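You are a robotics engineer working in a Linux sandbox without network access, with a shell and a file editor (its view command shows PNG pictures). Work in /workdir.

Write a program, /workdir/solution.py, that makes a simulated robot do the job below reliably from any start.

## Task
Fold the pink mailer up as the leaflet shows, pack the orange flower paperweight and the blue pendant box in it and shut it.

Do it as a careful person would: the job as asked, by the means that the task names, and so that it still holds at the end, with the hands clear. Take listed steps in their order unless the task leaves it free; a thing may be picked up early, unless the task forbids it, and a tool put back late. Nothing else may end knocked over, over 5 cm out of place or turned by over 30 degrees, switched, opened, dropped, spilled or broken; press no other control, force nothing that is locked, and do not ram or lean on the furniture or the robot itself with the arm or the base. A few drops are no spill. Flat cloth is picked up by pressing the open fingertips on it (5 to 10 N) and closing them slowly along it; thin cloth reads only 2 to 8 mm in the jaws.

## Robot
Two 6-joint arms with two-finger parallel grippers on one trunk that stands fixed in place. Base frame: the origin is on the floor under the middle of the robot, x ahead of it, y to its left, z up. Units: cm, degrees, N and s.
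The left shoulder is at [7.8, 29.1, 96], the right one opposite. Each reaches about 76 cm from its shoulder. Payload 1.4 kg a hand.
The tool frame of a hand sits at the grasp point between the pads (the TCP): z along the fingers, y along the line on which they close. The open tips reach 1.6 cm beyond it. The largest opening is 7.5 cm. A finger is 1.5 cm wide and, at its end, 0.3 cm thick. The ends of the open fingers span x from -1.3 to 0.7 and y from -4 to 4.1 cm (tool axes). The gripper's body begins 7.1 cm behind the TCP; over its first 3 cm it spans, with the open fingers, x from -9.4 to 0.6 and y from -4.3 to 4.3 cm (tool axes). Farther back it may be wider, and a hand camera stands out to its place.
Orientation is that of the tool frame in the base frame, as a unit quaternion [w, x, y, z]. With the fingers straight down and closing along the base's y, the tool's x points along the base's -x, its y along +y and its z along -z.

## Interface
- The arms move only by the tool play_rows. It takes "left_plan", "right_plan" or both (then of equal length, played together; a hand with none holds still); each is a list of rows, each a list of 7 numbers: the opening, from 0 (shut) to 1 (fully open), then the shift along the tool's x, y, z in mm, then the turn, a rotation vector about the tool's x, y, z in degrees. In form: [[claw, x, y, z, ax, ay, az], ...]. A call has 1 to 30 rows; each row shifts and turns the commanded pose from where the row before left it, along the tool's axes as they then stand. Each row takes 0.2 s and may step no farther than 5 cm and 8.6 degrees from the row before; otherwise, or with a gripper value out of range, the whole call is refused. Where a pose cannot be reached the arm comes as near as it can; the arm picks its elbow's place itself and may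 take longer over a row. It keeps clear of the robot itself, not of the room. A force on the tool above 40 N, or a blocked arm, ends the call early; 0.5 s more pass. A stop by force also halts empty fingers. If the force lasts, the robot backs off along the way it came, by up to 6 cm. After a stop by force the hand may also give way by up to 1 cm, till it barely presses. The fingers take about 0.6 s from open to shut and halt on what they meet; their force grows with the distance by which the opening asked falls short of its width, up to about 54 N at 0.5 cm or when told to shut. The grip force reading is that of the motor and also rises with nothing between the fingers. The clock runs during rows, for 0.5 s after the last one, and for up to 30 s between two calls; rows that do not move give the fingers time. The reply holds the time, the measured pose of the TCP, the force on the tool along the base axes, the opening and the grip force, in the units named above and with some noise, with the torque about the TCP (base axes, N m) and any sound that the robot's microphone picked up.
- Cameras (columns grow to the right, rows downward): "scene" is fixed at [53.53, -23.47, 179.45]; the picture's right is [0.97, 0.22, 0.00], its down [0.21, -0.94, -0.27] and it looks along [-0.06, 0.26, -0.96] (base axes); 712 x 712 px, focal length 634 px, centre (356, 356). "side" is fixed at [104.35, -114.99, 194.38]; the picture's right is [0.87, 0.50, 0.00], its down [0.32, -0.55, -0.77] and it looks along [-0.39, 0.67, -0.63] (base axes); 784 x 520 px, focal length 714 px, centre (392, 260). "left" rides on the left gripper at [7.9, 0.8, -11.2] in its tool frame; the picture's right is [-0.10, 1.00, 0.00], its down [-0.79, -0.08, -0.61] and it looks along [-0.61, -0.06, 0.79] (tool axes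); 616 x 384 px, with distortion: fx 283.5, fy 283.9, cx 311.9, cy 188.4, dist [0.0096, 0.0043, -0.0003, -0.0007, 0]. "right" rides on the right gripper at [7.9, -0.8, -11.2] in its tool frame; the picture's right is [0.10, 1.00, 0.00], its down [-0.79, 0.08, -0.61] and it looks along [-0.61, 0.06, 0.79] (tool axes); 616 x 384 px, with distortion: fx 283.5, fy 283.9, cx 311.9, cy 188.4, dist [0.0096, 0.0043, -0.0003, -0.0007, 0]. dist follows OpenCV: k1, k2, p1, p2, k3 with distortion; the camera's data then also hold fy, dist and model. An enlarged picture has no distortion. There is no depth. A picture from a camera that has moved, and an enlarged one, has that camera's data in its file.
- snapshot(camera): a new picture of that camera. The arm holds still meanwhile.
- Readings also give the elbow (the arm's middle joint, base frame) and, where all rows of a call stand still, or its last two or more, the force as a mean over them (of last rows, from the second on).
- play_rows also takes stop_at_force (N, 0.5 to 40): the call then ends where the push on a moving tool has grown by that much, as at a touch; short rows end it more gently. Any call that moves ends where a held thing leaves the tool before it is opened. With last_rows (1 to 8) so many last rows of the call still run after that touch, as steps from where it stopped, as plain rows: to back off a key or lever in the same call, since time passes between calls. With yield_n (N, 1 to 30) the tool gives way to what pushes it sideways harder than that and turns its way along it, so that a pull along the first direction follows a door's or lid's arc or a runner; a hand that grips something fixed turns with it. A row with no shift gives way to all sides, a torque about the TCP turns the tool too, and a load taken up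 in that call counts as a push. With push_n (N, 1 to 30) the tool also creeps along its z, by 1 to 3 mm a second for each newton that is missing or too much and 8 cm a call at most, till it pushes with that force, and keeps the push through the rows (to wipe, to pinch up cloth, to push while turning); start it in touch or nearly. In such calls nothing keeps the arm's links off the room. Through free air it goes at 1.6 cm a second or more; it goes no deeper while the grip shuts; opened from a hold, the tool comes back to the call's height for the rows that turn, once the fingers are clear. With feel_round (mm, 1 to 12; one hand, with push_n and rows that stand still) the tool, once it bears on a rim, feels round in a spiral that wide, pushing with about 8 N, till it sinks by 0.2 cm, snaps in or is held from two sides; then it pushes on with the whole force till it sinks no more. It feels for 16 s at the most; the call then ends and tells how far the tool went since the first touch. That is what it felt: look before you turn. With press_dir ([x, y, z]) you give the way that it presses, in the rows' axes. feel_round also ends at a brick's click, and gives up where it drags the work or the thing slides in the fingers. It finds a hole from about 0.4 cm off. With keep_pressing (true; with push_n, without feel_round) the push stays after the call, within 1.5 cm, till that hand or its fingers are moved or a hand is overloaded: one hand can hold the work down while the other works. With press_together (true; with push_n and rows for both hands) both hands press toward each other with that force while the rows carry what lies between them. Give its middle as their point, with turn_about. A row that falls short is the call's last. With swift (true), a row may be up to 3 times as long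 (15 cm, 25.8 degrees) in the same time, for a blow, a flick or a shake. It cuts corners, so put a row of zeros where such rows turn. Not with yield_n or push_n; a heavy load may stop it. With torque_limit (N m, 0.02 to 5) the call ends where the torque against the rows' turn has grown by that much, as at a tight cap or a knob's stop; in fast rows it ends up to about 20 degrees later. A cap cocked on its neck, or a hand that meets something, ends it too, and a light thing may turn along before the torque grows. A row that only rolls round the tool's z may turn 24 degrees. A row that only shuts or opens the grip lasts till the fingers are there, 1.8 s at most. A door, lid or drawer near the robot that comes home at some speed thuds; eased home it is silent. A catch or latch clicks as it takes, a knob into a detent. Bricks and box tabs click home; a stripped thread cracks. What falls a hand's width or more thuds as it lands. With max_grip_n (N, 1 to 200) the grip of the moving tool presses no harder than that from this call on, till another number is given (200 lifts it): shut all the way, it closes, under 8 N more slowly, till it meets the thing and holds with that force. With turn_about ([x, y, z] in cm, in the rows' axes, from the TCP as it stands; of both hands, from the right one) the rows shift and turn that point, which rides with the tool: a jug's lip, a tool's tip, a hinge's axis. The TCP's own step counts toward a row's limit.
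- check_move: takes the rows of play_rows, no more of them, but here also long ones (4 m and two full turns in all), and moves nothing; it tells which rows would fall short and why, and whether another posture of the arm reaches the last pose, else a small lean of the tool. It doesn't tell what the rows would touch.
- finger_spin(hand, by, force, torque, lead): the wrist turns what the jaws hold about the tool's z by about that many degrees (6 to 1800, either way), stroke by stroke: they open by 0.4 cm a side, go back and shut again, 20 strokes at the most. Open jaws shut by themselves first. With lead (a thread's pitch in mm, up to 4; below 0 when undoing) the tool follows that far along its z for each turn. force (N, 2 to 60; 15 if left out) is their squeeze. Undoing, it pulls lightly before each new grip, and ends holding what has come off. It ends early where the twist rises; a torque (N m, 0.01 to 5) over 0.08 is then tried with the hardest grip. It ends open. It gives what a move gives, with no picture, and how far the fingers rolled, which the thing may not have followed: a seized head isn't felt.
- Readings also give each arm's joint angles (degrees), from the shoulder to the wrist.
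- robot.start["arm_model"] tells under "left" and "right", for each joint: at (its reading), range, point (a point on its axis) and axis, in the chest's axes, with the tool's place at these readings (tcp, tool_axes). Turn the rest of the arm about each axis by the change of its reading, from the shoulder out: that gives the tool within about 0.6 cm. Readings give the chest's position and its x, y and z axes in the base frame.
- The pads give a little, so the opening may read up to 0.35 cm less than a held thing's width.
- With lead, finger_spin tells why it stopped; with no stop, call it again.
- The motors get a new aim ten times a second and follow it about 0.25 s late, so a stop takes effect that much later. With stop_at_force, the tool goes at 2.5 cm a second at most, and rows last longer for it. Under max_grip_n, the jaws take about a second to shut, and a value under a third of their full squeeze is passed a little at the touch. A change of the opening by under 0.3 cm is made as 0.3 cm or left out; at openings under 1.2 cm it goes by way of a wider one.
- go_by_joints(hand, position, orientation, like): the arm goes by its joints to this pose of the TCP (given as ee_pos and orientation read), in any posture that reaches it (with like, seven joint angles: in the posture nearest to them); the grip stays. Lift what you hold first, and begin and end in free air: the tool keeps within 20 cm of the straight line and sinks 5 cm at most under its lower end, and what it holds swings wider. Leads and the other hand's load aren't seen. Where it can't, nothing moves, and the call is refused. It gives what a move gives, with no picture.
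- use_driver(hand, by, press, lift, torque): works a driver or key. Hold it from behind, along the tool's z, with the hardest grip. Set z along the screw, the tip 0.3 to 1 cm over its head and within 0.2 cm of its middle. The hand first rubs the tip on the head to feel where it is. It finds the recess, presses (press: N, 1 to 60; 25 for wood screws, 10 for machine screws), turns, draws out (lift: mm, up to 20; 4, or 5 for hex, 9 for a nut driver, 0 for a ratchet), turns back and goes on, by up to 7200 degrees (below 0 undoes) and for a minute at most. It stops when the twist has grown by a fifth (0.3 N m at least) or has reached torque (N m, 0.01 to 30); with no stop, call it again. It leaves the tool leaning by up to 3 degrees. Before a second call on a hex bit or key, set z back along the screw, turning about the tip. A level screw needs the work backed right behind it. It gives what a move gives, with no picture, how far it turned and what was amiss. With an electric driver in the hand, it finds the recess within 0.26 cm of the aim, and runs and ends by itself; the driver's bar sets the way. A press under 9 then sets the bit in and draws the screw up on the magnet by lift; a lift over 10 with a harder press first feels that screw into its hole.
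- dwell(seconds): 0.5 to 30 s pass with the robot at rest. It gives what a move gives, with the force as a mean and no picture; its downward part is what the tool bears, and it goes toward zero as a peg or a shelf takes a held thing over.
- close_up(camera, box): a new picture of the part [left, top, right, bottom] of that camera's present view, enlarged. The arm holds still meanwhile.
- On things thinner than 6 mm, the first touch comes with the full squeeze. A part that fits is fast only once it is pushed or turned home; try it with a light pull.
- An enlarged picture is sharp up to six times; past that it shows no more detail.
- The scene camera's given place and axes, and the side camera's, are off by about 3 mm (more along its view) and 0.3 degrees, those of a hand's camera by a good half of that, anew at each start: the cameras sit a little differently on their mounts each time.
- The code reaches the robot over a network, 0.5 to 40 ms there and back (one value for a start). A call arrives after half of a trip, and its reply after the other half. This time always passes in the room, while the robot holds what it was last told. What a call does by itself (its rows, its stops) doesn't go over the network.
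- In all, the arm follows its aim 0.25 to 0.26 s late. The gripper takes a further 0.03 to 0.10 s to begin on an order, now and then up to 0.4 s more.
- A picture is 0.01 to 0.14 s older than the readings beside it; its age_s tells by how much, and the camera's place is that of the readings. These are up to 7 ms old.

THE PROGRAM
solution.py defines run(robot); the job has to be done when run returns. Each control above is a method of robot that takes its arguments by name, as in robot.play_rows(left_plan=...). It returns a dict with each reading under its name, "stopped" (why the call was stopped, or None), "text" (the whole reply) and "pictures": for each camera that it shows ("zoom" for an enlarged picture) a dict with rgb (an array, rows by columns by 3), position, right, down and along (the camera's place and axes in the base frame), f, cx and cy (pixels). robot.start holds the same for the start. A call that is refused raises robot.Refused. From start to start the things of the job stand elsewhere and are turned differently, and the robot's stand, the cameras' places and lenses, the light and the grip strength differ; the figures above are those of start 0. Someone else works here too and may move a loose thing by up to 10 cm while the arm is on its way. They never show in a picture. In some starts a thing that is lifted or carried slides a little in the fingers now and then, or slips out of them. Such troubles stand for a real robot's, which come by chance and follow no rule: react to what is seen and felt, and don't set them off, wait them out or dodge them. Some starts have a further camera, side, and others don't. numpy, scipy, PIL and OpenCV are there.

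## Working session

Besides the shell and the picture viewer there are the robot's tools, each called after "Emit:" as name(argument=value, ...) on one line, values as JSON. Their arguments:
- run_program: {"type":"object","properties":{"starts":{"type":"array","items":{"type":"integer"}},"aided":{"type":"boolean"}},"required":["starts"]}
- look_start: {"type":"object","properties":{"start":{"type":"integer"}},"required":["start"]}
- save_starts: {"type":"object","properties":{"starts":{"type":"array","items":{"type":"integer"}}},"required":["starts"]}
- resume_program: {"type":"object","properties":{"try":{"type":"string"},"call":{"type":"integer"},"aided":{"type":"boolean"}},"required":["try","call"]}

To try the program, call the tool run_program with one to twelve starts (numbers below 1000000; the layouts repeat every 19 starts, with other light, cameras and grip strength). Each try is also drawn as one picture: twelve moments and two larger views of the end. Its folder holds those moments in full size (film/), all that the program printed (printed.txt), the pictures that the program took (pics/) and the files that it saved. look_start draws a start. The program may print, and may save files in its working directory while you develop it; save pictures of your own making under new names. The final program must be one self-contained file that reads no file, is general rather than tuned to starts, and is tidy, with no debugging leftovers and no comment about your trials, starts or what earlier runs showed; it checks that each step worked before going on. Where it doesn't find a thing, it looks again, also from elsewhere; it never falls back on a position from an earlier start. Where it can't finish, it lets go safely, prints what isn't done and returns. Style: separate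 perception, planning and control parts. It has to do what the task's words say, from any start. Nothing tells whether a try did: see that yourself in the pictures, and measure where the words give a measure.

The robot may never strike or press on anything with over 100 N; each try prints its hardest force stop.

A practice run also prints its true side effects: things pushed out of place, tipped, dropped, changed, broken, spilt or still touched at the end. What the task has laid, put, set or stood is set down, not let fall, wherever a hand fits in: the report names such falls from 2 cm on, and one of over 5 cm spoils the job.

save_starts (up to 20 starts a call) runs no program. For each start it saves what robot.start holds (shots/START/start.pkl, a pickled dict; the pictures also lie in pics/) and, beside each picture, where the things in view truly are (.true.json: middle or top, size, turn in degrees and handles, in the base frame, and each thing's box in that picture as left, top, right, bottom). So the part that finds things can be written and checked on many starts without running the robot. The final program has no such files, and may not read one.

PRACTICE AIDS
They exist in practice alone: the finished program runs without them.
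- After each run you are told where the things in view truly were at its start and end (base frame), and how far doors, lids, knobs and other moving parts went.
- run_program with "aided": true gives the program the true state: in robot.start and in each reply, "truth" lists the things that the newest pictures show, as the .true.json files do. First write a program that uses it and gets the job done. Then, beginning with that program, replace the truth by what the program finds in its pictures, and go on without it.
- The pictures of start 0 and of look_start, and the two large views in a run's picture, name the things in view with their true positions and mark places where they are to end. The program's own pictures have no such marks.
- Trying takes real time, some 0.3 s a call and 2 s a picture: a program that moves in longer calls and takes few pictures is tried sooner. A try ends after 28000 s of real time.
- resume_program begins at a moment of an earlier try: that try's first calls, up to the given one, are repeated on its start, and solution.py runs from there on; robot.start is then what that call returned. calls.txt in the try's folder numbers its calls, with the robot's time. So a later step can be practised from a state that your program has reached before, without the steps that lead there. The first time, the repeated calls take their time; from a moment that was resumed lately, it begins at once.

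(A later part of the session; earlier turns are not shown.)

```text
truly, parts that move: pink mailer back wall turns from 90 (shut) to 0 (open) degrees: -0 at the start, -0.1 to 91.5 on the way, 91.2 at the end; pink mailer left back ear turns from 90 (shut) to 0 (open) degrees: 0 at the start, 0 to 153.1 on the way, 89.4 at the end; pink mailer left outer wall turns from 90 (shut) to 0 (open) degrees: -0 at the start, -0.1 to 90.5 on the way, 89.5 at the end; pink mailer left wall top turns from 90 (shut) to 0 (open) degrees: -0 at the start, -0.1 to 95.5 on the way, 90.8 at the end; pink mailer left lid wing turns from 90 (shut) to 0 (open) degrees: 0 at the start, 0 to 151 on the way, 89.9 at the end; pink mailer lid turns from 90 (shut) to 0 (open) degrees: -0 at the start, -8.9 to 91.4 on the way, 91 at the end; pink mailer left inner wall turns from 90 (shut) to 0 (open) degrees: -0 at the start, -0.1 to 108.8 on the way, 88.4 at the end; pink mailer front wall turns from 90 (shut) to 0 (open) degrees: 0 at the start, 0 to 154.4 on the way, 89.3 at the end
Trying to fold up the front wall: an arm was stopped by what it met
Trying to fold up the front wall: an arm was stopped by what it met
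Trying to press the right side down: the fingertips slid off the wall's top
Trying to bend the tuck flap: the mailer isn't where it was
Trying to tip the lid: the left hand is held up
Trying to tip the lid: the left hand is held up
The mailer is folded, packed and shut.

start 182: the program ran to its end; ended at 1653 s after 861 calls; force stops 1, the hardest at 40 N; side effects: none; picture: runs/115_start182/film.png
truly, at the start (base frame, cm): pink mailer middle [31.3, 11.8, 74.1], turned -20.0 degrees; orange flower paperweight middle [57.3, -14.4, 76.2], turned 30.0 degrees; pink mailer inside top [31.4, 12.2, 74.3], turned -20.0 degrees; blue pendant box middle [52.1, -5.3, 76.1], turned 35.0 degrees; pink mailer back wall middle [34.0, 19.1, 74.1], turned to -0.0 degrees (shut 90.0, open 0.0); pink mailer left outer wall middle [20.5, 15.8, 74.1], turned to -0.0 degrees (shut 90.0, open 0.0); pink mailer left back ear middle [23.9, 22.7, 74.1], turned to 0.0 degrees (shut 90.0, open 0.0); pink mailer front wall middle [28.6, 4.5, 74.1], turned to 0.0 degrees (shut 90.0, open 0.0); pink mailer left wall top middle [17.7, 16.9, 74.1], turned to -0.0 degrees (shut 90.0, open 0.0); pink mailer left front ear middle [18.6, 8.4, 74.1], turned to -0.0 degrees (shut 90.0, open 0.0); pink mailer lid middle [36.7, 26.3, 74.1], turned to -0.0 degrees (shut 90.0, open 0.0); pink mailer right back ear middle [44.0, 15.2, 74.1], turned to 0.0 degrees (shut 90.0, open 0.0); pink mailer left lid wing middle [27.7, 29.7, 74.1], turned to 0.0 degrees (shut 90.0, open 0.0); pink mailer right outer wall middle [42.1, 7.8, 74.1], turned to -0.0 degrees (shut 90.0, open 0.0); pink mailer left inner wall middle [15.0, 17.9, 74.1], turned to -0.0 degrees (shut 90.0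, open 0.0); pink mailer right front ear middle [38.7, 0.9, 74.1], turned to -0.0 degrees (shut 90.0, open 0.0)
truly, at the end (base frame, cm): pink mailer middle [36.6, 10.8, 74.1], turned -82.0 degrees; orange flower paperweight middle [38.2, 7.7, 75.4], turned 47.0 degrees; pink mailer inside top [37.0, 10.8, 74.3], turned -82.0 degrees; blue pendant box middle [35.7, 14.1, 75.3], turned 98.0 degrees; pink mailer left wall top middle [35.4, 19.2, 79.4], turned to 93.8 degrees (shut 90.0, open 0.0); pink mailer left front ear middle [32.5, 18.8, 76.7], turned to 89.4 degrees (shut 90.0, open 0.0); pink mailer left outer wall middle [35.4, 19.5, 76.8], turned to 89.5 degrees (shut 90.0, open 0.0); pink mailer left lid wing middle [35.6, 18.4, 77.3], turned to 91.1 degrees (shut 90.0, open 0.0); pink mailer left inner wall middle [35.5, 18.8, 76.8], turned to 85.4 degrees (shut 90.0, open 0.0); pink mailer left back ear middle [38.3, 19.6, 76.6], turned to 89.4 degrees (shut 90.0, open 0.0); pink mailer lid middle [36.6, 10.8, 79.2], turned to 91.1 degrees (shut 90.0, open 0.0); pink mailer front wall middle [31.4, 10.1, 76.8], turned to 89.3 degrees (shut 90.0, open 0.0); pink mailer tuck flap middle [31.7, 10.1, 76.7], turned to 88.4 degrees (shut 90.0, open 0.0); pink mailer back wall middle [41.6, 11.4, 76.8], turned to 91.2 degrees (shut 90.0, open 0.0); pink mailer right wall top middle [37.7, 2.3, 79.4], turned to 92.1 degrees (shut 90.0, open 0.0); mailer leaflet middle [60.7, 44.7, 87.3], turned -44.0 degrees
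truly, parts that move: pink mailer back wall turns from 90 (shut) to 0 (open) degrees: -0 at the start, -0.3 to 91.6 on the way, 91.2 at the end; pink mailer left outer wall turns from 90 (shut) to 0 (open) degrees: -0 at the start, -0.1 to 90.6 on the way, 89.5 at the end; pink mailer left back ear turns from 90 (shut) to 0 (open) degrees: 0 at the start, 0 to 153.3 on the way, 89.4 at the end; pink mailer front wall turns from 90 (shut) to 0 (open) degrees: 0 at the start, 0 to 159.8 on the way, 89.3 at the end; pink mailer left wall top turns from 90 (shut) to 0 (open) degrees: -0 at the start, -0 to 98.3 on the way, 93.8 at the end; pink mailer left front ear turns from 90 (shut) to 0 (open) degrees: -0 at the start, -75 to 154.9 on the way, 89.4 at the end; pink mailer lid turns from 90 (shut) to 0 (open) degrees: -0 at the start, -4.8 to 91.5 on the way, 91.1 at the end; pink mailer right back ear turns from 90 (shut) to 0 (open) degrees: 0 at the start, 0 to 156.9 on the way, 89.4 at the end
Trying to raise the edge of the front wall: an arm was stopped by what it met
Trying to press the left side down: the fingertips slid off the wall's top
Trying to pack: the orange flower paperweight slipped out
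The mailer is folded, packed and shut.

start 183: the program ran to its end; ended at 1647 s after 841 calls; force stops 0; side effects: none; picture: runs/115_start183/film.png
truly, at the start (base frame, cm): pink mailer middle [32.3, 10.8, 74.1], turned -57.0 degrees; orange flower paperweight middle [54.6, -11.0, 76.2], turned -41.0 degrees; pink mailer inside top [32.6, 11.1, 74.3], turned -57.0 degrees; blue pendant box middle [61.6, -3.1, 76.1], turned -36.0 degrees; pink mailer left outer wall middle [25.9, 20.4, 74.1], turned to -0.0 degrees (shut 90.0, open 0.0); pink mailer left wall top middle [24.3, 22.9, 74.1], turned to -0.0 degrees (shut 90.0, open 0.0); pink mailer left back ear middle [32.7, 24.0, 74.1], turned to 0.0 degrees (shut 90.0, open 0.0); pink mailer left front ear middle [19.9, 15.6, 74.1], turned to -0.0 degrees (shut 90.0, open 0.0); pink mailer back wall middle [38.8, 15.1, 74.1], turned to -0.0 degrees (shut 90.0, open 0.0); pink mailer front wall middle [25.8, 6.6, 74.1], turned to 0.0 degrees (shut 90.0, open 0.0); pink mailer left inner wall middle [22.7, 25.3, 74.1], turned to -0.0 degrees (shut 90.0, open 0.0); pink mailer left lid wing middle [39.9, 27.4, 74.1], turned to 0.0 degrees (shut 90.0, open 0.0); pink mailer lid middle [45.1, 19.3, 74.1], turned to -0.0 degrees (shut 90.0, open 0.0); pink mailer right outer wall middle [38.6, 1.2, 74.1], turned to -0.0 degrees (shut 90.0, open 0.0); pink mailer right back ear middle [44.6, 6.1, 74.1], turned to 0.0 degrees (shut 90.0, open 0.0); pink mailer right front ear middle [31.8, -2.3, 74.1], turned to -0.0 degrees (shut 90.0, open 0.0)
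truly, at the end (base frame, cm): pink mailer middle [44.3, 12.2, 74.1], turned -86.0 degrees; orange flower paperweight middle [45.0, 8.1, 75.4], turned -27.0 degrees; pink mailer inside top [44.7, 12.2, 74.3], turned -86.0 degrees; blue pendant box middle [43.8, 15.3, 75.3], turned -86.0 degrees; pink mailer left wall top middle [43.8, 20.7, 79.4], turned to 91.9 degrees (shut 90.0, open 0.0); pink mailer left front ear middle [40.8, 20.5, 76.7], turned to 89.4 degrees (shut 90.0, open 0.0); pink mailer left outer wall middle [43.7, 21.0, 76.8], turned to 89.5 degrees (shut 90.0, open 0.0); pink mailer left lid wing middle [43.9, 19.8, 77.4], turned to 92.6 degrees (shut 90.0, open 0.0); pink mailer left inner wall middle [43.8, 20.3, 76.9], turned to 87.3 degrees (shut 90.0, open 0.0); mailer leaflet middle [52.2, 44.5, 87.3], turned -52.0 degrees; pink mailer left back ear middle [46.6, 20.9, 76.6], turned to 89.4 degrees (shut 90.0, open 0.0); pink mailer lid middle [44.4, 12.2, 79.3], turned to 91.0 degrees (shut 90.0, open 0.0); pink mailer front wall middle [39.2, 11.8, 76.8], turned to 89.3 degrees (shut 90.0, open 0.0); pink mailer tuck flap middle [39.5, 11.8, 76.8], turned to 88.5 degrees (shut 90.0, open 0.0); pink mailer back wall middle [49.4, 12.5, 76.8], turned to 91.2 degrees (shut 90.0, open 0.0); pink mailer right wall top middle [44.9, 3.7, 79.4], turned to 91.7 degrees (shut 90.0, open 0.0)
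truly, parts that move: pink mailer left outer wall turns from 90 (shut) to 0 (open) degrees: -0 at the start, -0.2 to 90.6 on the way, 89.5 at the end; pink mailer left wall top turns from 90 (shut) to 0 (open) degrees: -0 at the start, -0.2 to 93.6 on the way, 91.9 at the end; pink mailer left back ear turns from 90 (shut) to 0 (open) degrees: 0 at the start, -4.5 to 157.3 on the way, 89.4 at the end; pink mailer left front ear turns from 90 (shut) to 0 (open) degrees: -0 at the start, -36.8 to 147.6 on the way, 89.4 at the end; pink mailer back wall turns from 90 (shut) to 0 (open) degrees: -0 at the start, -0 to 91.5 on the way, 91.2 at the end; pink mailer front wall turns from 90 (shut) to 0 (open) degrees: 0 at the start, 0 to 148.8 on the way, 89.3 at the end; pink mailer left inner wall turns from 90 (shut) to 0 (open) degrees: -0 at the start, -0 to 110.2 on the way, 87.3 at the end; pink mailer left lid wing turns from 90 (shut) to 0 (open) degrees: 0 at the start, 0 to 156 on the way, 92.6 at the end
The mailer is folded, packed and shut.

start 184: the program ran to its end; ended at 1585 s after 828 calls; force stops 0; side effects: none; picture: runs/115_start184/film.png
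truly, at the start (base frame, cm): pink mailer middle [37.1, 20.0, 74.1], turned -64.0 degrees; orange flower paperweight middle [38.8, -13.4, 76.2], turned -178.0 degrees; pink mailer inside top [37.5, 20.1, 74.3], turned -64.0 degrees; blue pendant box middle [39.1, -23.9, 76.1], turned -173.0 degrees; pink mailer front wall middle [30.1, 16.6, 74.1], turned to 0.0 degrees (shut 90.0, open 0.0); pink mailer left outer wall middle [32.1, 30.3, 74.1], turned to -0.0 degrees (shut 90.0, open 0.0); pink mailer left front ear middle [25.6, 26.3, 74.1], turned to -0.0 degrees (shut 90.0, open 0.0); pink mailer left wall top middle [30.8, 33.0, 74.1], turned to -0.0 degrees (shut 90.0, open 0.0); pink mailer back wall middle [44.2, 23.4, 74.1], turned to -0.0 degrees (shut 90.0, open 0.0); pink mailer left back ear middle [39.4, 33.0, 74.1], turned to 0.0 degrees (shut 90.0, open 0.0); pink mailer left inner wall middle [29.6, 35.6, 74.1], turned to -0.0 degrees (shut 90.0, open 0.0); pink mailer right front ear middle [34.9, 7.0, 74.1], turned to -0.0 degrees (shut 90.0, open 0.0); pink mailer right outer wall middle [42.1, 9.6, 74.1], turned to -0.0 degrees (shut 90.0, open 0.0); pink mailer right back ear middle [48.7, 13.6, 74.1], turned to 0.0 degrees (shut 90.0, open 0.0); pink mailer right wall top middle [43.4, 6.9, 74.1], turned to -0.0 degrees (shut 90.0, open 0.0); pink mailer lid middle [51.0, 26.7, 74.1], turned to -0.0 degrees (shut 90.0, open 0.0)
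truly, at the end (base frame, cm): pink mailer middle [39.6, 11.8, 74.1], turned -80.0 degrees; orange flower paperweight middle [40.9, 8.5, 75.4], turned -100.0 degrees; pink mailer inside top [40.0, 11.9, 74.3], turned -80.0 degrees; blue pendant box middle [39.5, 14.7, 75.3], turned -78.0 degrees; pink mailer left wall top middle [38.1, 20.2, 79.4], turned to 93.8 degrees (shut 90.0, open 0.0); pink mailer left front ear middle [35.2, 19.7, 76.7], turned to 89.4 degrees (shut 90.0, open 0.0); pink mailer left outer wall middle [38.0, 20.6, 76.8], turned to 89.5 degrees (shut 90.0, open 0.0); pink mailer left lid wing middle [38.3, 19.4, 77.3], turned to 91.8 degrees (shut 90.0, open 0.0); pink mailer left inner wall middle [38.2, 19.9, 76.8], turned to 85.4 degrees (shut 90.0, open 0.0); pink mailer left back ear middle [40.9, 20.7, 76.6], turned to 89.4 degrees (shut 90.0, open 0.0); pink mailer lid middle [39.6, 11.9, 79.2], turned to 91.1 degrees (shut 90.0, open 0.0); purple gift board middle [38.9, -19.4, 74.5], turned -178.0 degrees; pink mailer front wall middle [34.5, 11.0, 76.8], turned to 89.3 degrees (shut 90.0, open 0.0); pink mailer tuck flap middle [34.8, 11.0, 76.7], turned to 88.4 degrees (shut 90.0, open 0.0); pink mailer back wall middle [44.6, 12.7, 76.8], turned to 91.2 degrees (shut 90.0, open 0.0); pink mailer right wall top middle [41.0, 3.4, 79.5], turned to 89.5 degrees (shut 90.0, open 0.0)
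truly, parts that move: pink mailer front wall turns from 90 (shut) to 0 (open) degrees: 0 at the start, 0 to 155.1 on the way, 89.3 at the end; pink mailer left outer wall turns from 90 (shut) to 0 (open) degrees: -0 at the start, -0.3 to 90.5 on the way, 89.5 at the end; pink mailer left front ear turns from 90 (shut) to 0 (open) degrees: -0 at the start, -58.6 to 156 on the way, 89.4 at the end; pink mailer left wall top turns from 90 (shut) to 0 (open) degrees: -0 at the start, -0.1 to 94 on the way, 93.8 at the end; pink mailer back wall turns from 90 (shut) to 0 (open) degrees: -0 at the start, -0.1 to 91.5 on the way, 91.2 at the end; pink mailer left back ear turns from 90 (shut) to 0 (open) degrees: 0 at the start, 0 to 152.3 on the way, 89.4 at the end; pink mailer left inner wall turns from 90 (shut) to 0 (open) degrees: -0 at the start, -0 to 101.1 on the way, 85.4 at the end; pink mailer right front ear turns from 90 (shut) to 0 (open) degrees: -0 at the start, -58.6 to 152.8 on the way, 89.4 at the end
Trying to press the left side down: the fingertips slid off the wall's top
The mailer is folded, packed and shut.

start 185: the program ran to its end; ended at 2061 s after 991 calls; force stops 0; side effects: none; picture: runs/115_start185/film.png
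truly, at the start (base frame, cm): pink mailer middle [22.6, 9.7, 74.1], turned -50.0 degrees; orange flower paperweight middle [57.6, 11.7, 76.2], turned 161.0 degrees; pink mailer inside top [22.9, 10.0, 74.3], turned -50.0 degrees; blue pendant box middle [54.2, 1.8, 76.1], turned 166.0 degrees; pink mailer lid middle [34.4, 19.6, 74.1], turned to -0.0 degrees (shut 90.0, open 0.0); pink mailer tuck flap middle [40.0, 24.2, 74.1], turned to -0.0 degrees (shut 90.0, open 0.0); pink mailer left lid wing middle [28.4, 27.0, 74.1], turned to 0.0 degrees (shut 90.0, open 0.0); pink mailer back wall middle [28.6, 14.7, 74.1], turned to -0.0 degrees (shut 90.0, open 0.0); pink mailer left back ear middle [21.6, 22.9, 74.1], turned to 0.0 degrees (shut 90.0, open 0.0); pink mailer right lid wing middle [40.6, 12.2, 74.1], turned to 0.0 degrees (shut 90.0, open 0.0); pink mailer right back ear middle [35.3, 6.4, 74.1], turned to 0.0 degrees (shut 90.0, open 0.0); pink mailer left outer wall middle [15.2, 18.6, 74.1], turned to -0.0 degrees (shut 90.0, open 0.0); pink mailer left wall top middle [13.3, 20.9, 74.1], turned to -0.0 degrees (shut 90.0, open 0.0); pink mailer right outer wall middle [29.9, 0.9, 74.1], turned to -0.0 degrees (shut 90.0, open 0.0); pink mailer left inner wall middle [11.5, 23.1, 74.1], turned to 0.0 degrees (shut 90.0, open 0.0); pink mailer right wall top middle [31.8, -1.4, 74.1], turned to 0.0 degrees (shut 90.0, open 0.0)
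truly, at the end (base frame, cm): pink mailer middle [41.6, 18.3, 74.1], turned -87.0 degrees; orange flower paperweight middle [42.0, 14.7, 75.4], turned -126.0 degrees; pink mailer inside top [42.0, 18.4, 74.3], turned -87.0 degrees; blue pendant box middle [42.0, 21.7, 75.3], turned 93.0 degrees; pink mailer left wall top middle [41.1, 26.9, 79.4], turned to 94.8 degrees (shut 90.0, open 0.0); pink mailer left front ear middle [38.2, 26.7, 76.7], turned to 89.4 degrees (shut 90.0, open 0.0); pink mailer left lid wing middle [41.2, 26.1, 77.4], turned to 88.8 degrees (shut 90.0, open 0.0); pink mailer left outer wall middle [41.1, 27.2, 76.8], turned to 89.5 degrees (shut 90.0, open 0.0); pink mailer left inner wall middle [41.1, 26.5, 76.8], turned to 84.4 degrees (shut 90.0, open 0.0); pink mailer lid middle [41.7, 18.3, 79.3], turned to 90.5 degrees (shut 90.0, open 0.0); pink mailer left back ear middle [44.0, 27.0, 76.6], turned to 89.4 degrees (shut 90.0, open 0.0); pink mailer tuck flap middle [36.7, 18.1, 76.9], turned to 89.1 degrees (shut 90.0, open 0.0); pink mailer front wall middle [36.4, 18.0, 76.8], turned to 89.3 degrees (shut 90.0, open 0.0); pink mailer back wall middle [46.7, 18.7, 76.8], turned to 91.1 degrees (shut 90.0, open 0.0); pink mailer right wall top middle [42.1, 9.8, 79.4], turned to 93.2 degrees (shut 90.0, open 0.0); pink mailer right lid wing middle [42.1, 10.7, 77.4], turned to 91.3 degrees (shut 90.0, open 0.0)
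truly, parts that move: pink mailer lid turns from 90 (shut) to 0 (open) degrees: -0 at the start, -9.8 to 91.3 on the way, 90.5 at the end; pink mailer tuck flap turns from 90 (shut) to 0 (open) degrees: -0 at the start, -0 to 136.2 on the way, 89.1 at the end; pink mailer left lid wing turns from 90 (shut) to 0 (open) degrees: 0 at the start, -0.3 to 149.6 on the way, 88.8 at the end; pink mailer back wall turns from 90 (shut) to 0 (open) degrees: -0 at the start, -0.1 to 91.5 on the way, 91.1 at the end; pink mailer left back ear turns from 90 (shut) to 0 (open) degrees: 0 at the start, 0 to 147.3 on the way, 89.4 at the end; pink mailer right lid wing turns from 90 (shut) to 0 (open) degrees: 0 at the start, 0 to 153.3 on the way, 91.3 at the end; pink mailer right back ear turns from 90 (shut) to 0 (open) degrees: 0 at the start, 0 to 151.9 on the way, 89.4 at the end; pink mailer left outer wall turns from 90 (shut) to 0 (open) degrees: -0 at the start, -0.4 to 90.5 on the way, 89.5 at the end
Trying to fold up the back wall: an arm fell short
Trying to fold up the back wall: an arm fell short
Trying to pack: the blue pendant box isn't where it was
The mailer is folded, packed and shut.

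start 186: the program ran to its end; ended at 1693 s after 859 calls; force stops 1, the hardest at 40 N; side effects: none; picture: runs/115_start186/film.png
truly, at the start (base frame, cm): pink mailer middle [30.5, 13.3, 74.1], turned -18.0 degrees; orange flower paperweight middle [49.9, -14.7, 76.2], turned 39.0 degrees; pink mailer inside top [30.6, 13.7, 74.3], turned -18.0 degrees; blue pendant box middle [43.3, -6.6, 76.1], turned 44.0 degrees; pink mailer back wall middle [32.9, 20.7, 74.1], turned to -0.0 degrees (shut 90.0, open 0.0); pink mailer right back ear middle [43.1, 17.3, 74.1], turned to 0.0 degrees (shut 90.0, open 0.0); pink mailer lid middle [35.2, 28.0, 74.1], turned to -0.0 degrees (shut 90.0, open 0.0); pink mailer right lid wing middle [44.4, 25.1, 74.1], turned to 0.0 degrees (shut 90.0, open 0.0); pink mailer right outer wall middle [41.4, 9.8, 74.1], turned to -0.0 degrees (shut 90.0, open 0.0); pink mailer right wall top middle [44.3, 8.9, 74.1], turned to -0.0 degrees (shut 90.0, open 0.0); pink mailer tuck flap middle [37.4, 34.9, 74.1], turned to -0.0 degrees (shut 90.0, open 0.0); pink mailer left back ear middle [22.6, 23.9, 74.1], turned to 0.0 degrees (shut 90.0, open 0.0); pink mailer right inner wall middle [47.1, 8.0, 74.1], turned to -0.0 degrees (shut 90.0, open 0.0); pink mailer left lid wing middle [26.1, 31.0, 74.1], turned to 0.0 degrees (shut 90.0, open 0.0); pink mailer front wall middle [28.1, 5.9, 74.1], turned to 0.0 degrees (shut 90.0, open 0.0); pink mailer right front ear middle [38.4, 2.7, 74.1], turned to -0.0 degrees (shut 90.0, open 0.0)
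truly, at the end (base frame, cm): pink mailer middle [44.8, 12.8, 74.1], turned -86.0 degrees; orange flower paperweight middle [46.1, 9.2, 75.4], turned 115.0 degrees; pink mailer inside top [45.2, 12.8, 74.3], turned -86.0 degrees; blue pendant box middle [44.9, 16.2, 75.3], turned 93.0 degrees; pink mailer left wall top middle [44.1, 21.3, 79.4], turned to 92.2 degrees (shut 90.0, open 0.0); pink mailer left front ear middle [41.2, 21.1, 76.7], turned to 89.4 degrees (shut 90.0, open 0.0); pink mailer left outer wall middle [44.1, 21.6, 76.8], turned to 89.5 degrees (shut 90.0, open 0.0); pink mailer left lid wing middle [44.3, 20.4, 77.4], turned to 91.7 degrees (shut 90.0, open 0.0); pink mailer left inner wall middle [44.2, 20.9, 76.9], turned to 87.0 degrees (shut 90.0, open 0.0); pink mailer left back ear middle [47.0, 21.5, 76.6], turned to 89.4 degrees (shut 90.0, open 0.0); mailer leaflet middle [56.2, 37.8, 87.3], turned -60.0 degrees; pink mailer lid middle [44.8, 12.8, 79.3], turned to 90.9 degrees (shut 90.0, open 0.0); pink mailer front wall middle [39.6, 12.4, 76.8], turned to 89.3 degrees (shut 90.0, open 0.0); pink mailer tuck flap middle [39.9, 12.4, 76.8], turned to 88.6 degrees (shut 90.0, open 0.0); pink mailer back wall middle [49.8, 13.2, 76.8], turned to 91.2 degrees (shut 90.0, open 0.0); purple gift board middle [46.2, -10.2, 74.5], turned 40.0 degrees
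truly, parts that move: pink mailer back wall turns from 90 (shut) to 0 (open) degrees: -0 at the start, -0.1 to 91.5 on the way, 91.2 at the end; pink mailer right back ear turns from 90 (shut) to 0 (open) degrees: 0 at the start, 0 to 153 on the way, 89.4 at the end; pink mailer lid turns from 90 (shut) to 0 (open) degrees: -0 at the start, -9.6 to 91.3 on the way, 90.9 at the end; pink mailer right lid wing turns from 90 (shut) to 0 (open) degrees: 0 at the start, -1.7 to 153.9 on the way, 91.7 at the end; pink mailer right outer wall turns from 90 (shut) to 0 (open) degrees: -0 at the start, -0.1 to 90.6 on the way, 89.5 at the end; pink mailer right wall top turns from 90 (shut) to 0 (open) degrees: -0 at the start, -0.1 to 94.5 on the way, 91.6 at the end; pink mailer tuck flap turns from 90 (shut) to 0 (open) degrees: -0 at the start, -0 to 136.7 on the way, 88.6 at the end; pink mailer left back ear turns from 90 (shut) to 0 (open) degrees: 0 at the start, 0 to 154.8 on the way, 89.4 at the end
Trying to raise the edge of the left inner wall: an arm was stopped by what it met
The mailer is folded, packed and shut.

start 187: the program ran to its end; ended at 1698 s after 873 calls; force stops 0; side effects: none; picture: runs/115_start187/film.png
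truly, at the start (base frame, cm): pink mailer middle [27.0, 10.5, 74.1], turned -46.0 degrees; orange flower paperweight middle [55.2, -23.0, 76.2], turned -17.0 degrees; pink mailer inside top [27.3, 10.7, 74.3], turned -46.0 degrees; blue pendant box middle [58.3, -13.0, 76.1], turned -12.0 degrees; pink mailer back wall middle [32.6, 15.9, 74.1], turned to -0.0 degrees (shut 90.0, open 0.0); pink mailer lid middle [38.1, 21.2, 74.1], turned to -0.0 degrees (shut 90.0, open 0.0); pink mailer left back ear middle [25.0, 23.5, 74.1], turned to 0.0 degrees (shut 90.0, open 0.0); pink mailer left outer wall middle [19.0, 18.7, 74.1], turned to -0.0 degrees (shut 90.0, open 0.0); pink mailer right back ear middle [40.0, 8.1, 74.1], turned to 0.0 degrees (shut 90.0, open 0.0); pink mailer left lid wing middle [31.4, 28.2, 74.1], turned to 0.0 degrees (shut 90.0, open 0.0); pink mailer front wall middle [21.4, 5.0, 74.1], turned to 0.0 degrees (shut 90.0, open 0.0); pink mailer right outer wall middle [35.0, 2.2, 74.1], turned to -0.0 degrees (shut 90.0, open 0.0); pink mailer right lid wing middle [44.8, 14.4, 74.1], turned to 0.0 degrees (shut 90.0, open 0.0); pink mailer left wall top middle [16.9, 20.8, 74.1], turned to -0.0 degrees (shut 90.0, open 0.0); pink mailer left front ear middle [14.0, 12.8, 74.1], turned to -0.0 degrees (shut 90.0, open 0.0); pink mailer right wall top middle [37.1, 0.1, 74.1], turned to -0.0 degrees (shut 90.0, open 0.0)
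truly, at the end (base frame, cm): pink mailer middle [41.0, 13.2, 74.1], turned -78.0 degrees; orange flower paperweight middle [42.4, 10.0, 75.4], turned 49.0 degrees; pink mailer inside top [41.4, 13.3, 74.3], turned -78.0 degrees; blue pendant box middle [39.9, 16.3, 75.3], turned -77.0 degrees; pink mailer left wall top middle [39.2, 21.5, 79.4], turned to 91.4 degrees (shut 90.0, open 0.0); pink mailer left front ear middle [36.3, 20.9, 76.7], turned to 89.4 degrees (shut 90.0, open 0.0); pink mailer left outer wall middle [39.2, 21.8, 76.8], turned to 89.5 degrees (shut 90.0, open 0.0); pink mailer left lid wing middle [39.4, 20.7, 77.3], turned to 89.2 degrees (shut 90.0, open 0.0); pink mailer left inner wall middle [39.3, 21.1, 76.9], turned to 87.9 degrees (shut 90.0, open 0.0); pink mailer left back ear middle [42.0, 22.1, 76.6], turned to 89.4 degrees (shut 90.0, open 0.0); pink mailer lid middle [41.0, 13.2, 79.2], turned to 91.2 degrees (shut 90.0, open 0.0); pink mailer front wall middle [35.9, 12.1, 76.8], turned to 89.3 degrees (shut 90.0, open 0.0); pink mailer tuck flap middle [36.2, 12.2, 76.7], turned to 88.3 degrees (shut 90.0, open 0.0); pink mailer back wall middle [46.0, 14.2, 76.8], turned to 91.1 degrees (shut 90.0, open 0.0); pink mailer right wall top middle [42.8, 4.8, 79.5], turned to 83.1 degrees (shut 90.0, open 0.0); pink mailer right lid wing middle [42.7, 5.7, 77.3], turned to 90.3 degrees (shut 90.0, open 0.0)
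truly, parts that move: pink mailer back wall turns from 90 (shut) to 0 (open) degrees: -0 at the start, -0.1 to 91.5 on the way, 91.1 at the end; pink mailer lid turns from 90 (shut) to 0 (open) degrees: -0 at the start, -9.5 to 91.5 on the way, 91.2 at the end; pink mailer left back ear turns from 90 (shut) to 0 (open) degrees: 0 at the start, 0 to 153.6 on the way, 89.4 at the end; pink mailer left outer wall turns from 90 (shut) to 0 (open) degrees: -0 at the start, -0.3 to 90.5 on the way, 89.5 at the end; pink mailer right back ear turns from 90 (shut) to 0 (open) degrees: 0 at the start, -0.1 to 149.3 on the way, 89.4 at the end; pink mailer left lid wing turns from 90 (shut) to 0 (open) degrees: 0 at the start, 0 to 149.7 on the way, 89.2 at the end; pink mailer front wall turns from 90 (shut) to 0 (open) degrees: 0 at the start, 0 to 148 on the way, 89.3 at the end; pink mailer right outer wall turns from 90 (shut) to 0 (open) degrees: -0 at the start, -0.1 to 90.6 on the way, 89.5 at the end
Trying to press the right side down: the fingertips slid off the wall's top
The mailer is folded, packed and shut.

start 188: the program ran to its end; ended at 1549 s after 818 calls; force stops 0; side effects: none; picture: runs/115_start188/film.png
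truly, at the start (base frame, cm): pink mailer middle [38.3, 10.7, 74.1], turned -7.0 degrees; orange flower paperweight middle [60.4, -5.4, 76.2], turned 138.0 degrees; pink mailer inside top [38.4, 11.1, 74.3], turned -7.0 degrees; blue pendant box middle [53.4, -13.3, 76.1], turned 143.0 degrees; pink mailer lid middle [40.2, 26.1, 74.1], turned to -0.0 degrees (shut 90.0, open 0.0); pink mailer back wall middle [39.3, 18.5, 74.1], turned to -0.0 degrees (shut 90.0, open 0.0); pink mailer left lid wing middle [30.6, 27.3, 74.1], turned to 0.0 degrees (shut 90.0, open 0.0); pink mailer left back ear middle [28.6, 19.6, 74.1], turned to 0.0 degrees (shut 90.0, open 0.0); pink mailer tuck flap middle [41.0, 33.3, 74.1], turned to -0.0 degrees (shut 90.0, open 0.0); pink mailer right lid wing middle [49.7, 25.0, 74.1], turned to 0.0 degrees (shut 90.0, open 0.0); pink mailer right back ear middle [49.9, 17.1, 74.1], turned to 0.0 degrees (shut 90.0, open 0.0); pink mailer left outer wall middle [26.9, 12.1, 74.1], turned to -0.0 degrees (shut 90.0, open 0.0); pink mailer left wall top middle [24.0, 12.5, 74.1], turned to -0.0 degrees (shut 90.0, open 0.0); pink mailer right outer wall middle [49.8, 9.4, 74.1], turned to -0.0 degrees (shut 90.0, open 0.0); pink mailer left inner wall middle [21.1, 12.8, 74.1], turned to -0.0 degrees (shut 90.0, open 0.0); mailer leaflet middle [57.9, 38.9, 87.3], turned -49.0 degrees
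truly, at the end (base frame, cm): pink mailer middle [39.3, 13.4, 74.1], turned -83.0 degrees; orange flower paperweight middle [40.8, 10.2, 75.4], turned 136.0 degrees; pink mailer inside top [39.7, 13.4, 74.3], turned -83.0 degrees; blue pendant box middle [39.2, 16.9, 75.3], turned 97.0 degrees; pink mailer left wall top middle [38.2, 21.8, 79.4], turned to 92.4 degrees (shut 90.0, open 0.0); pink mailer left front ear middle [35.3, 21.5, 76.7], turned to 89.4 degrees (shut 90.0, open 0.0); pink mailer left lid wing middle [38.3, 21.0, 77.4], turned to 91.1 degrees (shut 90.0, open 0.0); pink mailer left outer wall middle [38.1, 22.2, 76.8], turned to 89.5 degrees (shut 90.0, open 0.0); pink mailer left inner wall middle [38.2, 21.5, 76.9], turned to 86.8 degrees (shut 90.0, open 0.0); pink mailer left back ear middle [41.0, 22.2, 76.6], turned to 89.4 degrees (shut 90.0, open 0.0); pink mailer lid middle [39.3, 13.4, 79.3], turned to 90.5 degrees (shut 90.0, open 0.0); pink mailer tuck flap middle [34.4, 12.8, 76.9], turned to 89.0 degrees (shut 90.0, open 0.0); pink mailer front wall middle [34.1, 12.7, 76.8], turned to 89.3 degrees (shut 90.0, open 0.0); mailer leaflet middle [57.9, 38.9, 87.3], turned -49.0 degrees; pink mailer back wall middle [44.3, 14.0, 76.8], turned to 91.2 degrees (shut 90.0, open 0.0); pink mailer right wall top middle [40.4, 4.9, 79.4], turned to 92.6 degrees (shut 90.0, open 0.0)
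truly, parts that move: pink mailer lid turns from 90 (shut) to 0 (open) degrees: -0 at the start, -7.6 to 91.3 on the way, 90.5 at the end; pink mailer back wall turns from 90 (shut) to 0 (open) degrees: -0 at the start, -0.1 to 91.5 on the way, 91.2 at the end; pink mailer left lid wing turns from 90 (shut) to 0 (open) degrees: 0 at the start, 0 to 153.5 on the way, 91.1 at the end; pink mailer left back ear turns from 90 (shut) to 0 (open) degrees: 0 at the start, 0 to 151.6 on the way, 89.4 at the end; pink mailer tuck flap turns from 90 (shut) to 0 (open) degrees: -0 at the start, -0 to 138.3 on the way, 89 at the end; pink mailer right lid wing turns from 90 (shut) to 0 (open) degrees: 0 at the start, -1.9 to 155 on the way, 90.8 at the end; pink mailer right back ear turns from 90 (shut) to 0 (open) degrees: 0 at the start, 0 to 152.7 on the way, 89.4 at the end; pink mailer left outer wall turns from 90 (shut) to 0 (open) degrees: -0 at the start, -0.4 to 90.6 on the way, 89.5 at the end
The mailer is folded, packed and shut.

start 189: the program ran to its end; ended at 1541 s after 802 calls; force stops 1, the hardest at 40 N; side effects: none; picture: runs/115_start189/film.png
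truly, at the start (base frame, cm): pink mailer middle [46.5, 23.8, 74.1], turned -114.0 degrees; orange flower paperweight middle [49.0, -13.9, 76.2], turned -143.0 degrees; pink mailer inside top [46.9, 23.6, 74.3], turned -114.0 degrees; blue pendant box middle [55.3, -22.3, 76.1], turned -138.0 degrees; pink mailer right front ear middle [35.2, 17.1, 74.1], turned to -0.0 degrees (shut 90.0, open 0.0); pink mailer front wall middle [39.4, 26.9, 74.1], turned to 0.0 degrees (shut 90.0, open 0.0); pink mailer right outer wall middle [41.8, 13.3, 74.1], turned to -0.0 degrees (shut 90.0, open 0.0); pink mailer right wall top middle [40.6, 10.5, 74.1], turned to -0.0 degrees (shut 90.0, open 0.0); pink mailer right inner wall middle [39.4, 7.9, 74.1], turned to -0.0 degrees (shut 90.0, open 0.0); pink mailer right back ear middle [49.1, 10.8, 74.1], turned to 0.0 degrees (shut 90.0, open 0.0); pink mailer back wall middle [53.7, 20.6, 74.1], turned to -0.0 degrees (shut 90.0, open 0.0); pink mailer left front ear middle [43.9, 36.7, 74.1], turned to -0.0 degrees (shut 90.0, open 0.0); pink mailer left outer wall middle [51.2, 34.3, 74.1], turned to -0.0 degrees (shut 90.0, open 0.0); pink mailer left wall top middle [52.4, 37.0, 74.1], turned to -0.0 degrees (shut 90.0, open 0.0); pink mailer right lid wing middle [56.8, 8.7, 74.1], turned to 0.0 degrees (shut 90.0, open 0.0); pink mailer left back ear middle [57.9, 30.4, 74.1], turned to 0.0 degrees (shut 90.0, open 0.0)
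truly, at the end (base frame, cm): pink mailer middle [41.6, 6.8, 74.1], turned -81.0 degrees; orange flower paperweight middle [43.3, 3.4, 75.4], turned -84.0 degrees; pink mailer inside top [42.0, 6.9, 74.3], turned -81.0 degrees; blue pendant box middle [42.4, 9.9, 75.3], turned -82.0 degrees; pink mailer left wall top middle [40.2, 15.3, 79.4], turned to 93.8 degrees (shut 90.0, open 0.0); pink mailer left front ear middle [37.3, 14.8, 76.7], turned to 89.4 degrees (shut 90.0, open 0.0); pink mailer left outer wall middle [40.2, 15.6, 76.8], turned to 89.5 degrees (shut 90.0, open 0.0); pink mailer left lid wing middle [40.4, 14.5, 77.4], turned to 89.0 degrees (shut 90.0, open 0.0); pink mailer left inner wall middle [40.3, 14.9, 76.8], turned to 85.4 degrees (shut 90.0, open 0.0); pink mailer left back ear middle [43.0, 15.7, 76.6], turned to 89.4 degrees (shut 90.0, open 0.0); pink mailer lid middle [41.6, 6.9, 79.3], turned to 90.8 degrees (shut 90.0, open 0.0); pink mailer front wall middle [36.5, 6.0, 76.8], turned to 89.3 degrees (shut 90.0, open 0.0); pink mailer tuck flap middle [36.8, 6.1, 76.8], turned to 88.7 degrees (shut 90.0, open 0.0); purple gift board middle [52.6, -18.7, 74.5], turned -143.0 degrees; pink mailer back wall middle [46.6, 7.7, 76.8], turned to 91.1 degrees (shut 90.0, open 0.0); pink mailer right wall top middle [42.9, -1.6, 79.4], turned to 92.9 degrees (shut 90.0, open 0.0)
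truly, parts that move: pink mailer right front ear turns from 90 (shut) to 0 (open) degrees: -0 at the start, -72.8 to 159 on the way, 89.4 at the end; pink mailer front wall turns from 90 (shut) to 0 (open) degrees: 0 at the start, 0 to 159.1 on the way, 89.3 at the end; pink mailer right outer wall turns from 90 (shut) to 0 (open) degrees: -0 at the start, -0.1 to 90.8 on the way, 89.5 at the end; pink mailer right wall top turns from 90 (shut) to 0 (open) degrees: -0 at the start, -0.1 to 96.9 on the way, 92.9 at the end; pink mailer right inner wall turns from 90 (shut) to 0 (open) degrees: -0 at the start, -0 to 108 on the way, 86.3 at the end; pink mailer right back ear turns from 90 (shut) to 0 (open) degrees: 0 at the start, 0 to 146.1 on the way, 89.4 at the end; pink mailer back wall turns from 90 (shut) to 0 (open) degrees: -0 at the start, -0 to 91.5 on the way, 91.1 at the end; pink mailer left front ear turns from 90 (shut) to 0 (open) degrees: -0 at the start, -72.8 to 159.7 on the way, 89.4 at the end
Trying to raise the edge of the front wall: an arm was stopped by what it met
The mailer is folded, packed and shut.

start 190: the program ran to its end; ended at 1573 s after 824 calls; force stops 0; side effects: none; picture: runs/115_start190/film.png
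truly, at the start (base frame, cm): pink mailer middle [39.1, 13.8, 74.1], turned -58.0 degrees; orange flower paperweight middle [53.4, -9.9, 76.2], turned -124.0 degrees; pink mailer inside top [39.4, 14.0, 74.3], turned -58.0 degrees; blue pendant box middle [62.1, -15.8, 76.1], turned -119.0 degrees; pink mailer left outer wall middle [33.0, 23.5, 74.1], turned to -0.0 degrees (shut 90.0, open 0.0); pink mailer left wall top middle [31.4, 26.0, 74.1], turned to -0.0 degrees (shut 90.0, open 0.0); pink mailer left front ear middle [26.9, 18.8, 74.1], turned to -0.0 degrees (shut 90.0, open 0.0); pink mailer left back ear middle [39.9, 26.9, 74.1], turned to 0.0 degrees (shut 90.0, open 0.0); pink mailer front wall middle [32.5, 9.6, 74.1], turned to 0.0 degrees (shut 90.0, open 0.0); pink mailer left inner wall middle [29.9, 28.5, 74.1], turned to -0.0 degrees (shut 90.0, open 0.0); pink mailer back wall middle [45.7, 17.9, 74.1], turned to -0.0 degrees (shut 90.0, open 0.0); pink mailer left lid wing middle [47.1, 30.1, 74.1], turned to 0.0 degrees (shut 90.0, open 0.0); pink mailer lid middle [52.2, 21.9, 74.1], turned to -0.0 degrees (shut 90.0, open 0.0); pink mailer right outer wall middle [45.2, 4.0, 74.1], turned to -0.0 degrees (shut 90.0, open 0.0); pink mailer right front ear middle [38.2, 0.6, 74.1], turned to -0.0 degrees (shut 90.0, open 0.0); pink mailer right back ear middle [51.2, 8.7, 74.1], turned to 0.0 degrees (shut 90.0, open 0.0)
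truly, at the end (base frame, cm): pink mailer middle [43.1, 13.8, 74.1], turned -82.0 degrees; orange flower paperweight middle [44.0, 10.5, 75.4], turned -104.0 degrees; pink mailer inside top [43.5, 13.8, 74.3], turned -82.0 degrees; blue pendant box middle [42.4, 17.4, 75.3], turned -82.0 degrees; pink mailer left wall top middle [41.8, 22.2, 79.4], turned to 92.9 degrees (shut 90.0, open 0.0); pink mailer left front ear middle [38.9, 21.8, 76.7], turned to 89.4 degrees (shut 90.0, open 0.0); pink mailer left lid wing middle [42.0, 21.3, 77.5], turned to 91.6 degrees (shut 90.0, open 0.0); pink mailer left outer wall middle [41.8, 22.5, 76.8], turned to 89.5 degrees (shut 90.0, open 0.0); pink mailer left inner wall middle [41.9, 21.8, 76.8], turned to 86.3 degrees (shut 90.0, open 0.0); pink mailer left back ear middle [44.7, 22.6, 76.6], turned to 89.4 degrees (shut 90.0, open 0.0); pink mailer lid middle [43.1, 13.8, 79.4], turned to 89.4 degrees (shut 90.0, open 0.0); pink mailer tuck flap middle [38.3, 13.0, 77.1], turned to 90.2 degrees (shut 90.0, open 0.0); pink mailer front wall middle [38.0, 13.0, 76.8], turned to 89.3 degrees (shut 90.0, open 0.0); pink mailer back wall middle [48.1, 14.5, 76.8], turned to 91.1 degrees (shut 90.0, open 0.0); pink mailer right wall top middle [44.3, 5.3, 79.4], turned to 92.0 degrees (shut 90.0, open 0.0); mailer leaflet middle [61.1, 44.1, 87.3], turned -34.0 degrees
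truly, parts that move: pink mailer left outer wall turns from 90 (shut) to 0 (open) degrees: -0 at the start, -0.1 to 90.6 on the way, 89.5 at the end; pink mailer left wall top turns from 90 (shut) to 0 (open) degrees: -0 at the start, -0 to 94.1 on the way, 92.9 at the end; pink mailer left front ear turns from 90 (shut) to 0 (open) degrees: -0 at the start, -74.5 to 150.7 on the way, 89.4 at the end; pink mailer left back ear turns from 90 (shut) to 0 (open) degrees: 0 at the start, 0 to 150.3 on the way, 89.4 at the end; pink mailer front wall turns from 90 (shut) to 0 (open) degrees: 0 at the start, 0 to 159.7 on the way, 89.3 at the end; pink mailer left inner wall turns from 90 (shut) to 0 (open) degrees: -0 at the start, -0.1 to 107.8 on the way, 86.3 at the end; pink mailer back wall turns from 90 (shut) to 0 (open) degrees: -0 at the start, -0 to 91.5 on the way, 91.1 at the end; pink mailer left lid wing turns from 90 (shut) to 0 (open) degrees: 0 at the start, 0 to 153.8 on the way, 91.6 at the end
The mailer is folded, packed and shut.
```

```bash
cd /workdir; cmp solution.py final_115.py.txt && cmp solution.py runs/115_start190/solution.py && echo "same as tested"; grep -n "^import\|^from" solution.py; grep -n "print(" solution.py; grep -n -i "truth\|debug\|todo\|open(\|pickle\|trial\|layout\|earlier\|start [0-9]" solution.py; grep -n "^# ====" solution.py; grep -o "  # .*" solution.py | grep -v -- "----" | cut -c1-130
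python3 - <<'EOF'
import glob
from PIL import Image, ImageDraw
W=380
im=Image.new('RGB',(W*4,W*3))
for i,s in enumerate(range(179,191)):
    fs=sorted(glob.glob(f'/workdir/runs/115_start{s}/pics/*_zoom.png'),key=lambda f:int(f.split('/')[-1].split('_')[0]))
    sq=[f for f in fs[-6:] if abs(Image.open(f).size[0]-Image.open(f).size[1])<20]
    p=Image.open(sq[-1]).convert('RGB') if sq else Image.open(f'/workdir/runs/115_start{s}/film.png').convert('RGB').crop((1020,400,1220,600)).resize((W,W))
    p.thumbnail((W,W)); ImageDraw.Draw(p).text((4,4),str(s),fill=(255,0,0)); im.paste(p,((i%4)*W,(i//4)*W))
im.save('/workdir/pics/ends115.png')
EOF
```

```text
same as tested
1:import copy
2:import re
3:from collections import Counter
4:from contextlib import suppress
5:from itertools import product
7:import cv2
8:import numpy as np
9:from scipy.optimize import least_squares
10:from scipy.spatial import ConvexHull
11:from scipy.spatial.transform import Rotation
2838:            print(f"Trying to {step.name}: {trouble}")
2889:                print(f"Trying to pack: {trouble}")
2905:            print(f"Stopped: {trouble}. Not done: " + "; ".join(name for name, _ in stages[done:]) + ".")
2907:    print("The mailer is folded, packed and shut" + ("." if job.hands.clicks > 1 else ", but a side's tab wasn't heard to click home."))
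686:    axes, layout = turn(Z, np.arange(-170, -9)) @ turn(X, -LEAFLET_SLANT), np.insert(DRAWINGS, 1, 0, 1)
689:        seen = view.project(feet[..., None, :] + layout @ transpose(axes))
693:    for spot, drawing in product(drawings[:4], layout):
13:# ============================================================================ geometry
58:# ============================================================================ the arms
206:# ============================================================================ the mailer
302:# ============================================================================ perception: pictures
368:# ============================================================================ perception: the mailer
602:# ============================================================================ perception: the other things
726:# ============================================================================ perception: the cameras
848:# ============================================================================ planning
1108:# ============================================================================ planning: ways to touch and hold
1287:# ============================================================================ planning: the steps
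1607:# ============================================================================ planning: looking, moving the mailer, packing
1811:# ============================================================================ planning: what comes next, and where
1963:# ============================================================================ control
2179:# ============================================================================ control: skills
2592:# ============================================================================ the job
  # dead band, degrees
  # by which a joint trails its motor, degrees
  # N m per radian
  # the middle between the fingertips, from the TCP
  # the same point, from the wrist
  # thickness
  # outline and height
  # print or glare
  # of open fingers, as the hand's camera sees them
  # an arm that is out of the way, with its camera on the work
  # cm by which a hand sinks, unread, for each newton with which its fingertips press down
  # costs of plans; from 46 on, some margin is used up
  # the poses in which the jaws have missed an item
  # the sloping lid gives way upward
  # alone: passed only while the other arm rests
  # how steady a hand has to be that has hold of card
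  # the share of a fold that stays
  # the back wall's angle at which its ear fits under a side wall's top, and its wing is clear of it
  # the one at which the ear lies quite level
  # the folds of a side flap
  # the ear would jam on the base if its wall tipped inward
  # keeps the fingertips off the table
  # such a crease would give way, unless it is pushed close by
  # a little inward, so that the tray doesn't tip
  # leaning back spares the wrist
  # keeps the finger from missing a steep flap's edge
  # by then the lid springs against the finger
  # the sight line passes above the fingers
  # the height of a carried thing's foot
  # where the arms reach well
  # by the side flaps, when the front wall is folded far over
  # the folds from which a fingertip fits under a panel's edge, barely and with ease
  # where each joint is in its dead band, from -1 to 1
  # whether its command is known only roughly
  # what shut jaws read with nothing between them
  # in the hand's axes
  # of the step in hand
  # the panels whose edges were felt to come up in the jaws
  # the sides whose tabs have clicked home
  # till the outer fingertip has slid up to the edge
  # the back ear has to make way for the wall's top
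  # one stroke lifts the tab over the base, the other sinks it into its slot
  # jaws that open against the walls would lift the tray
  # outward and inward
```

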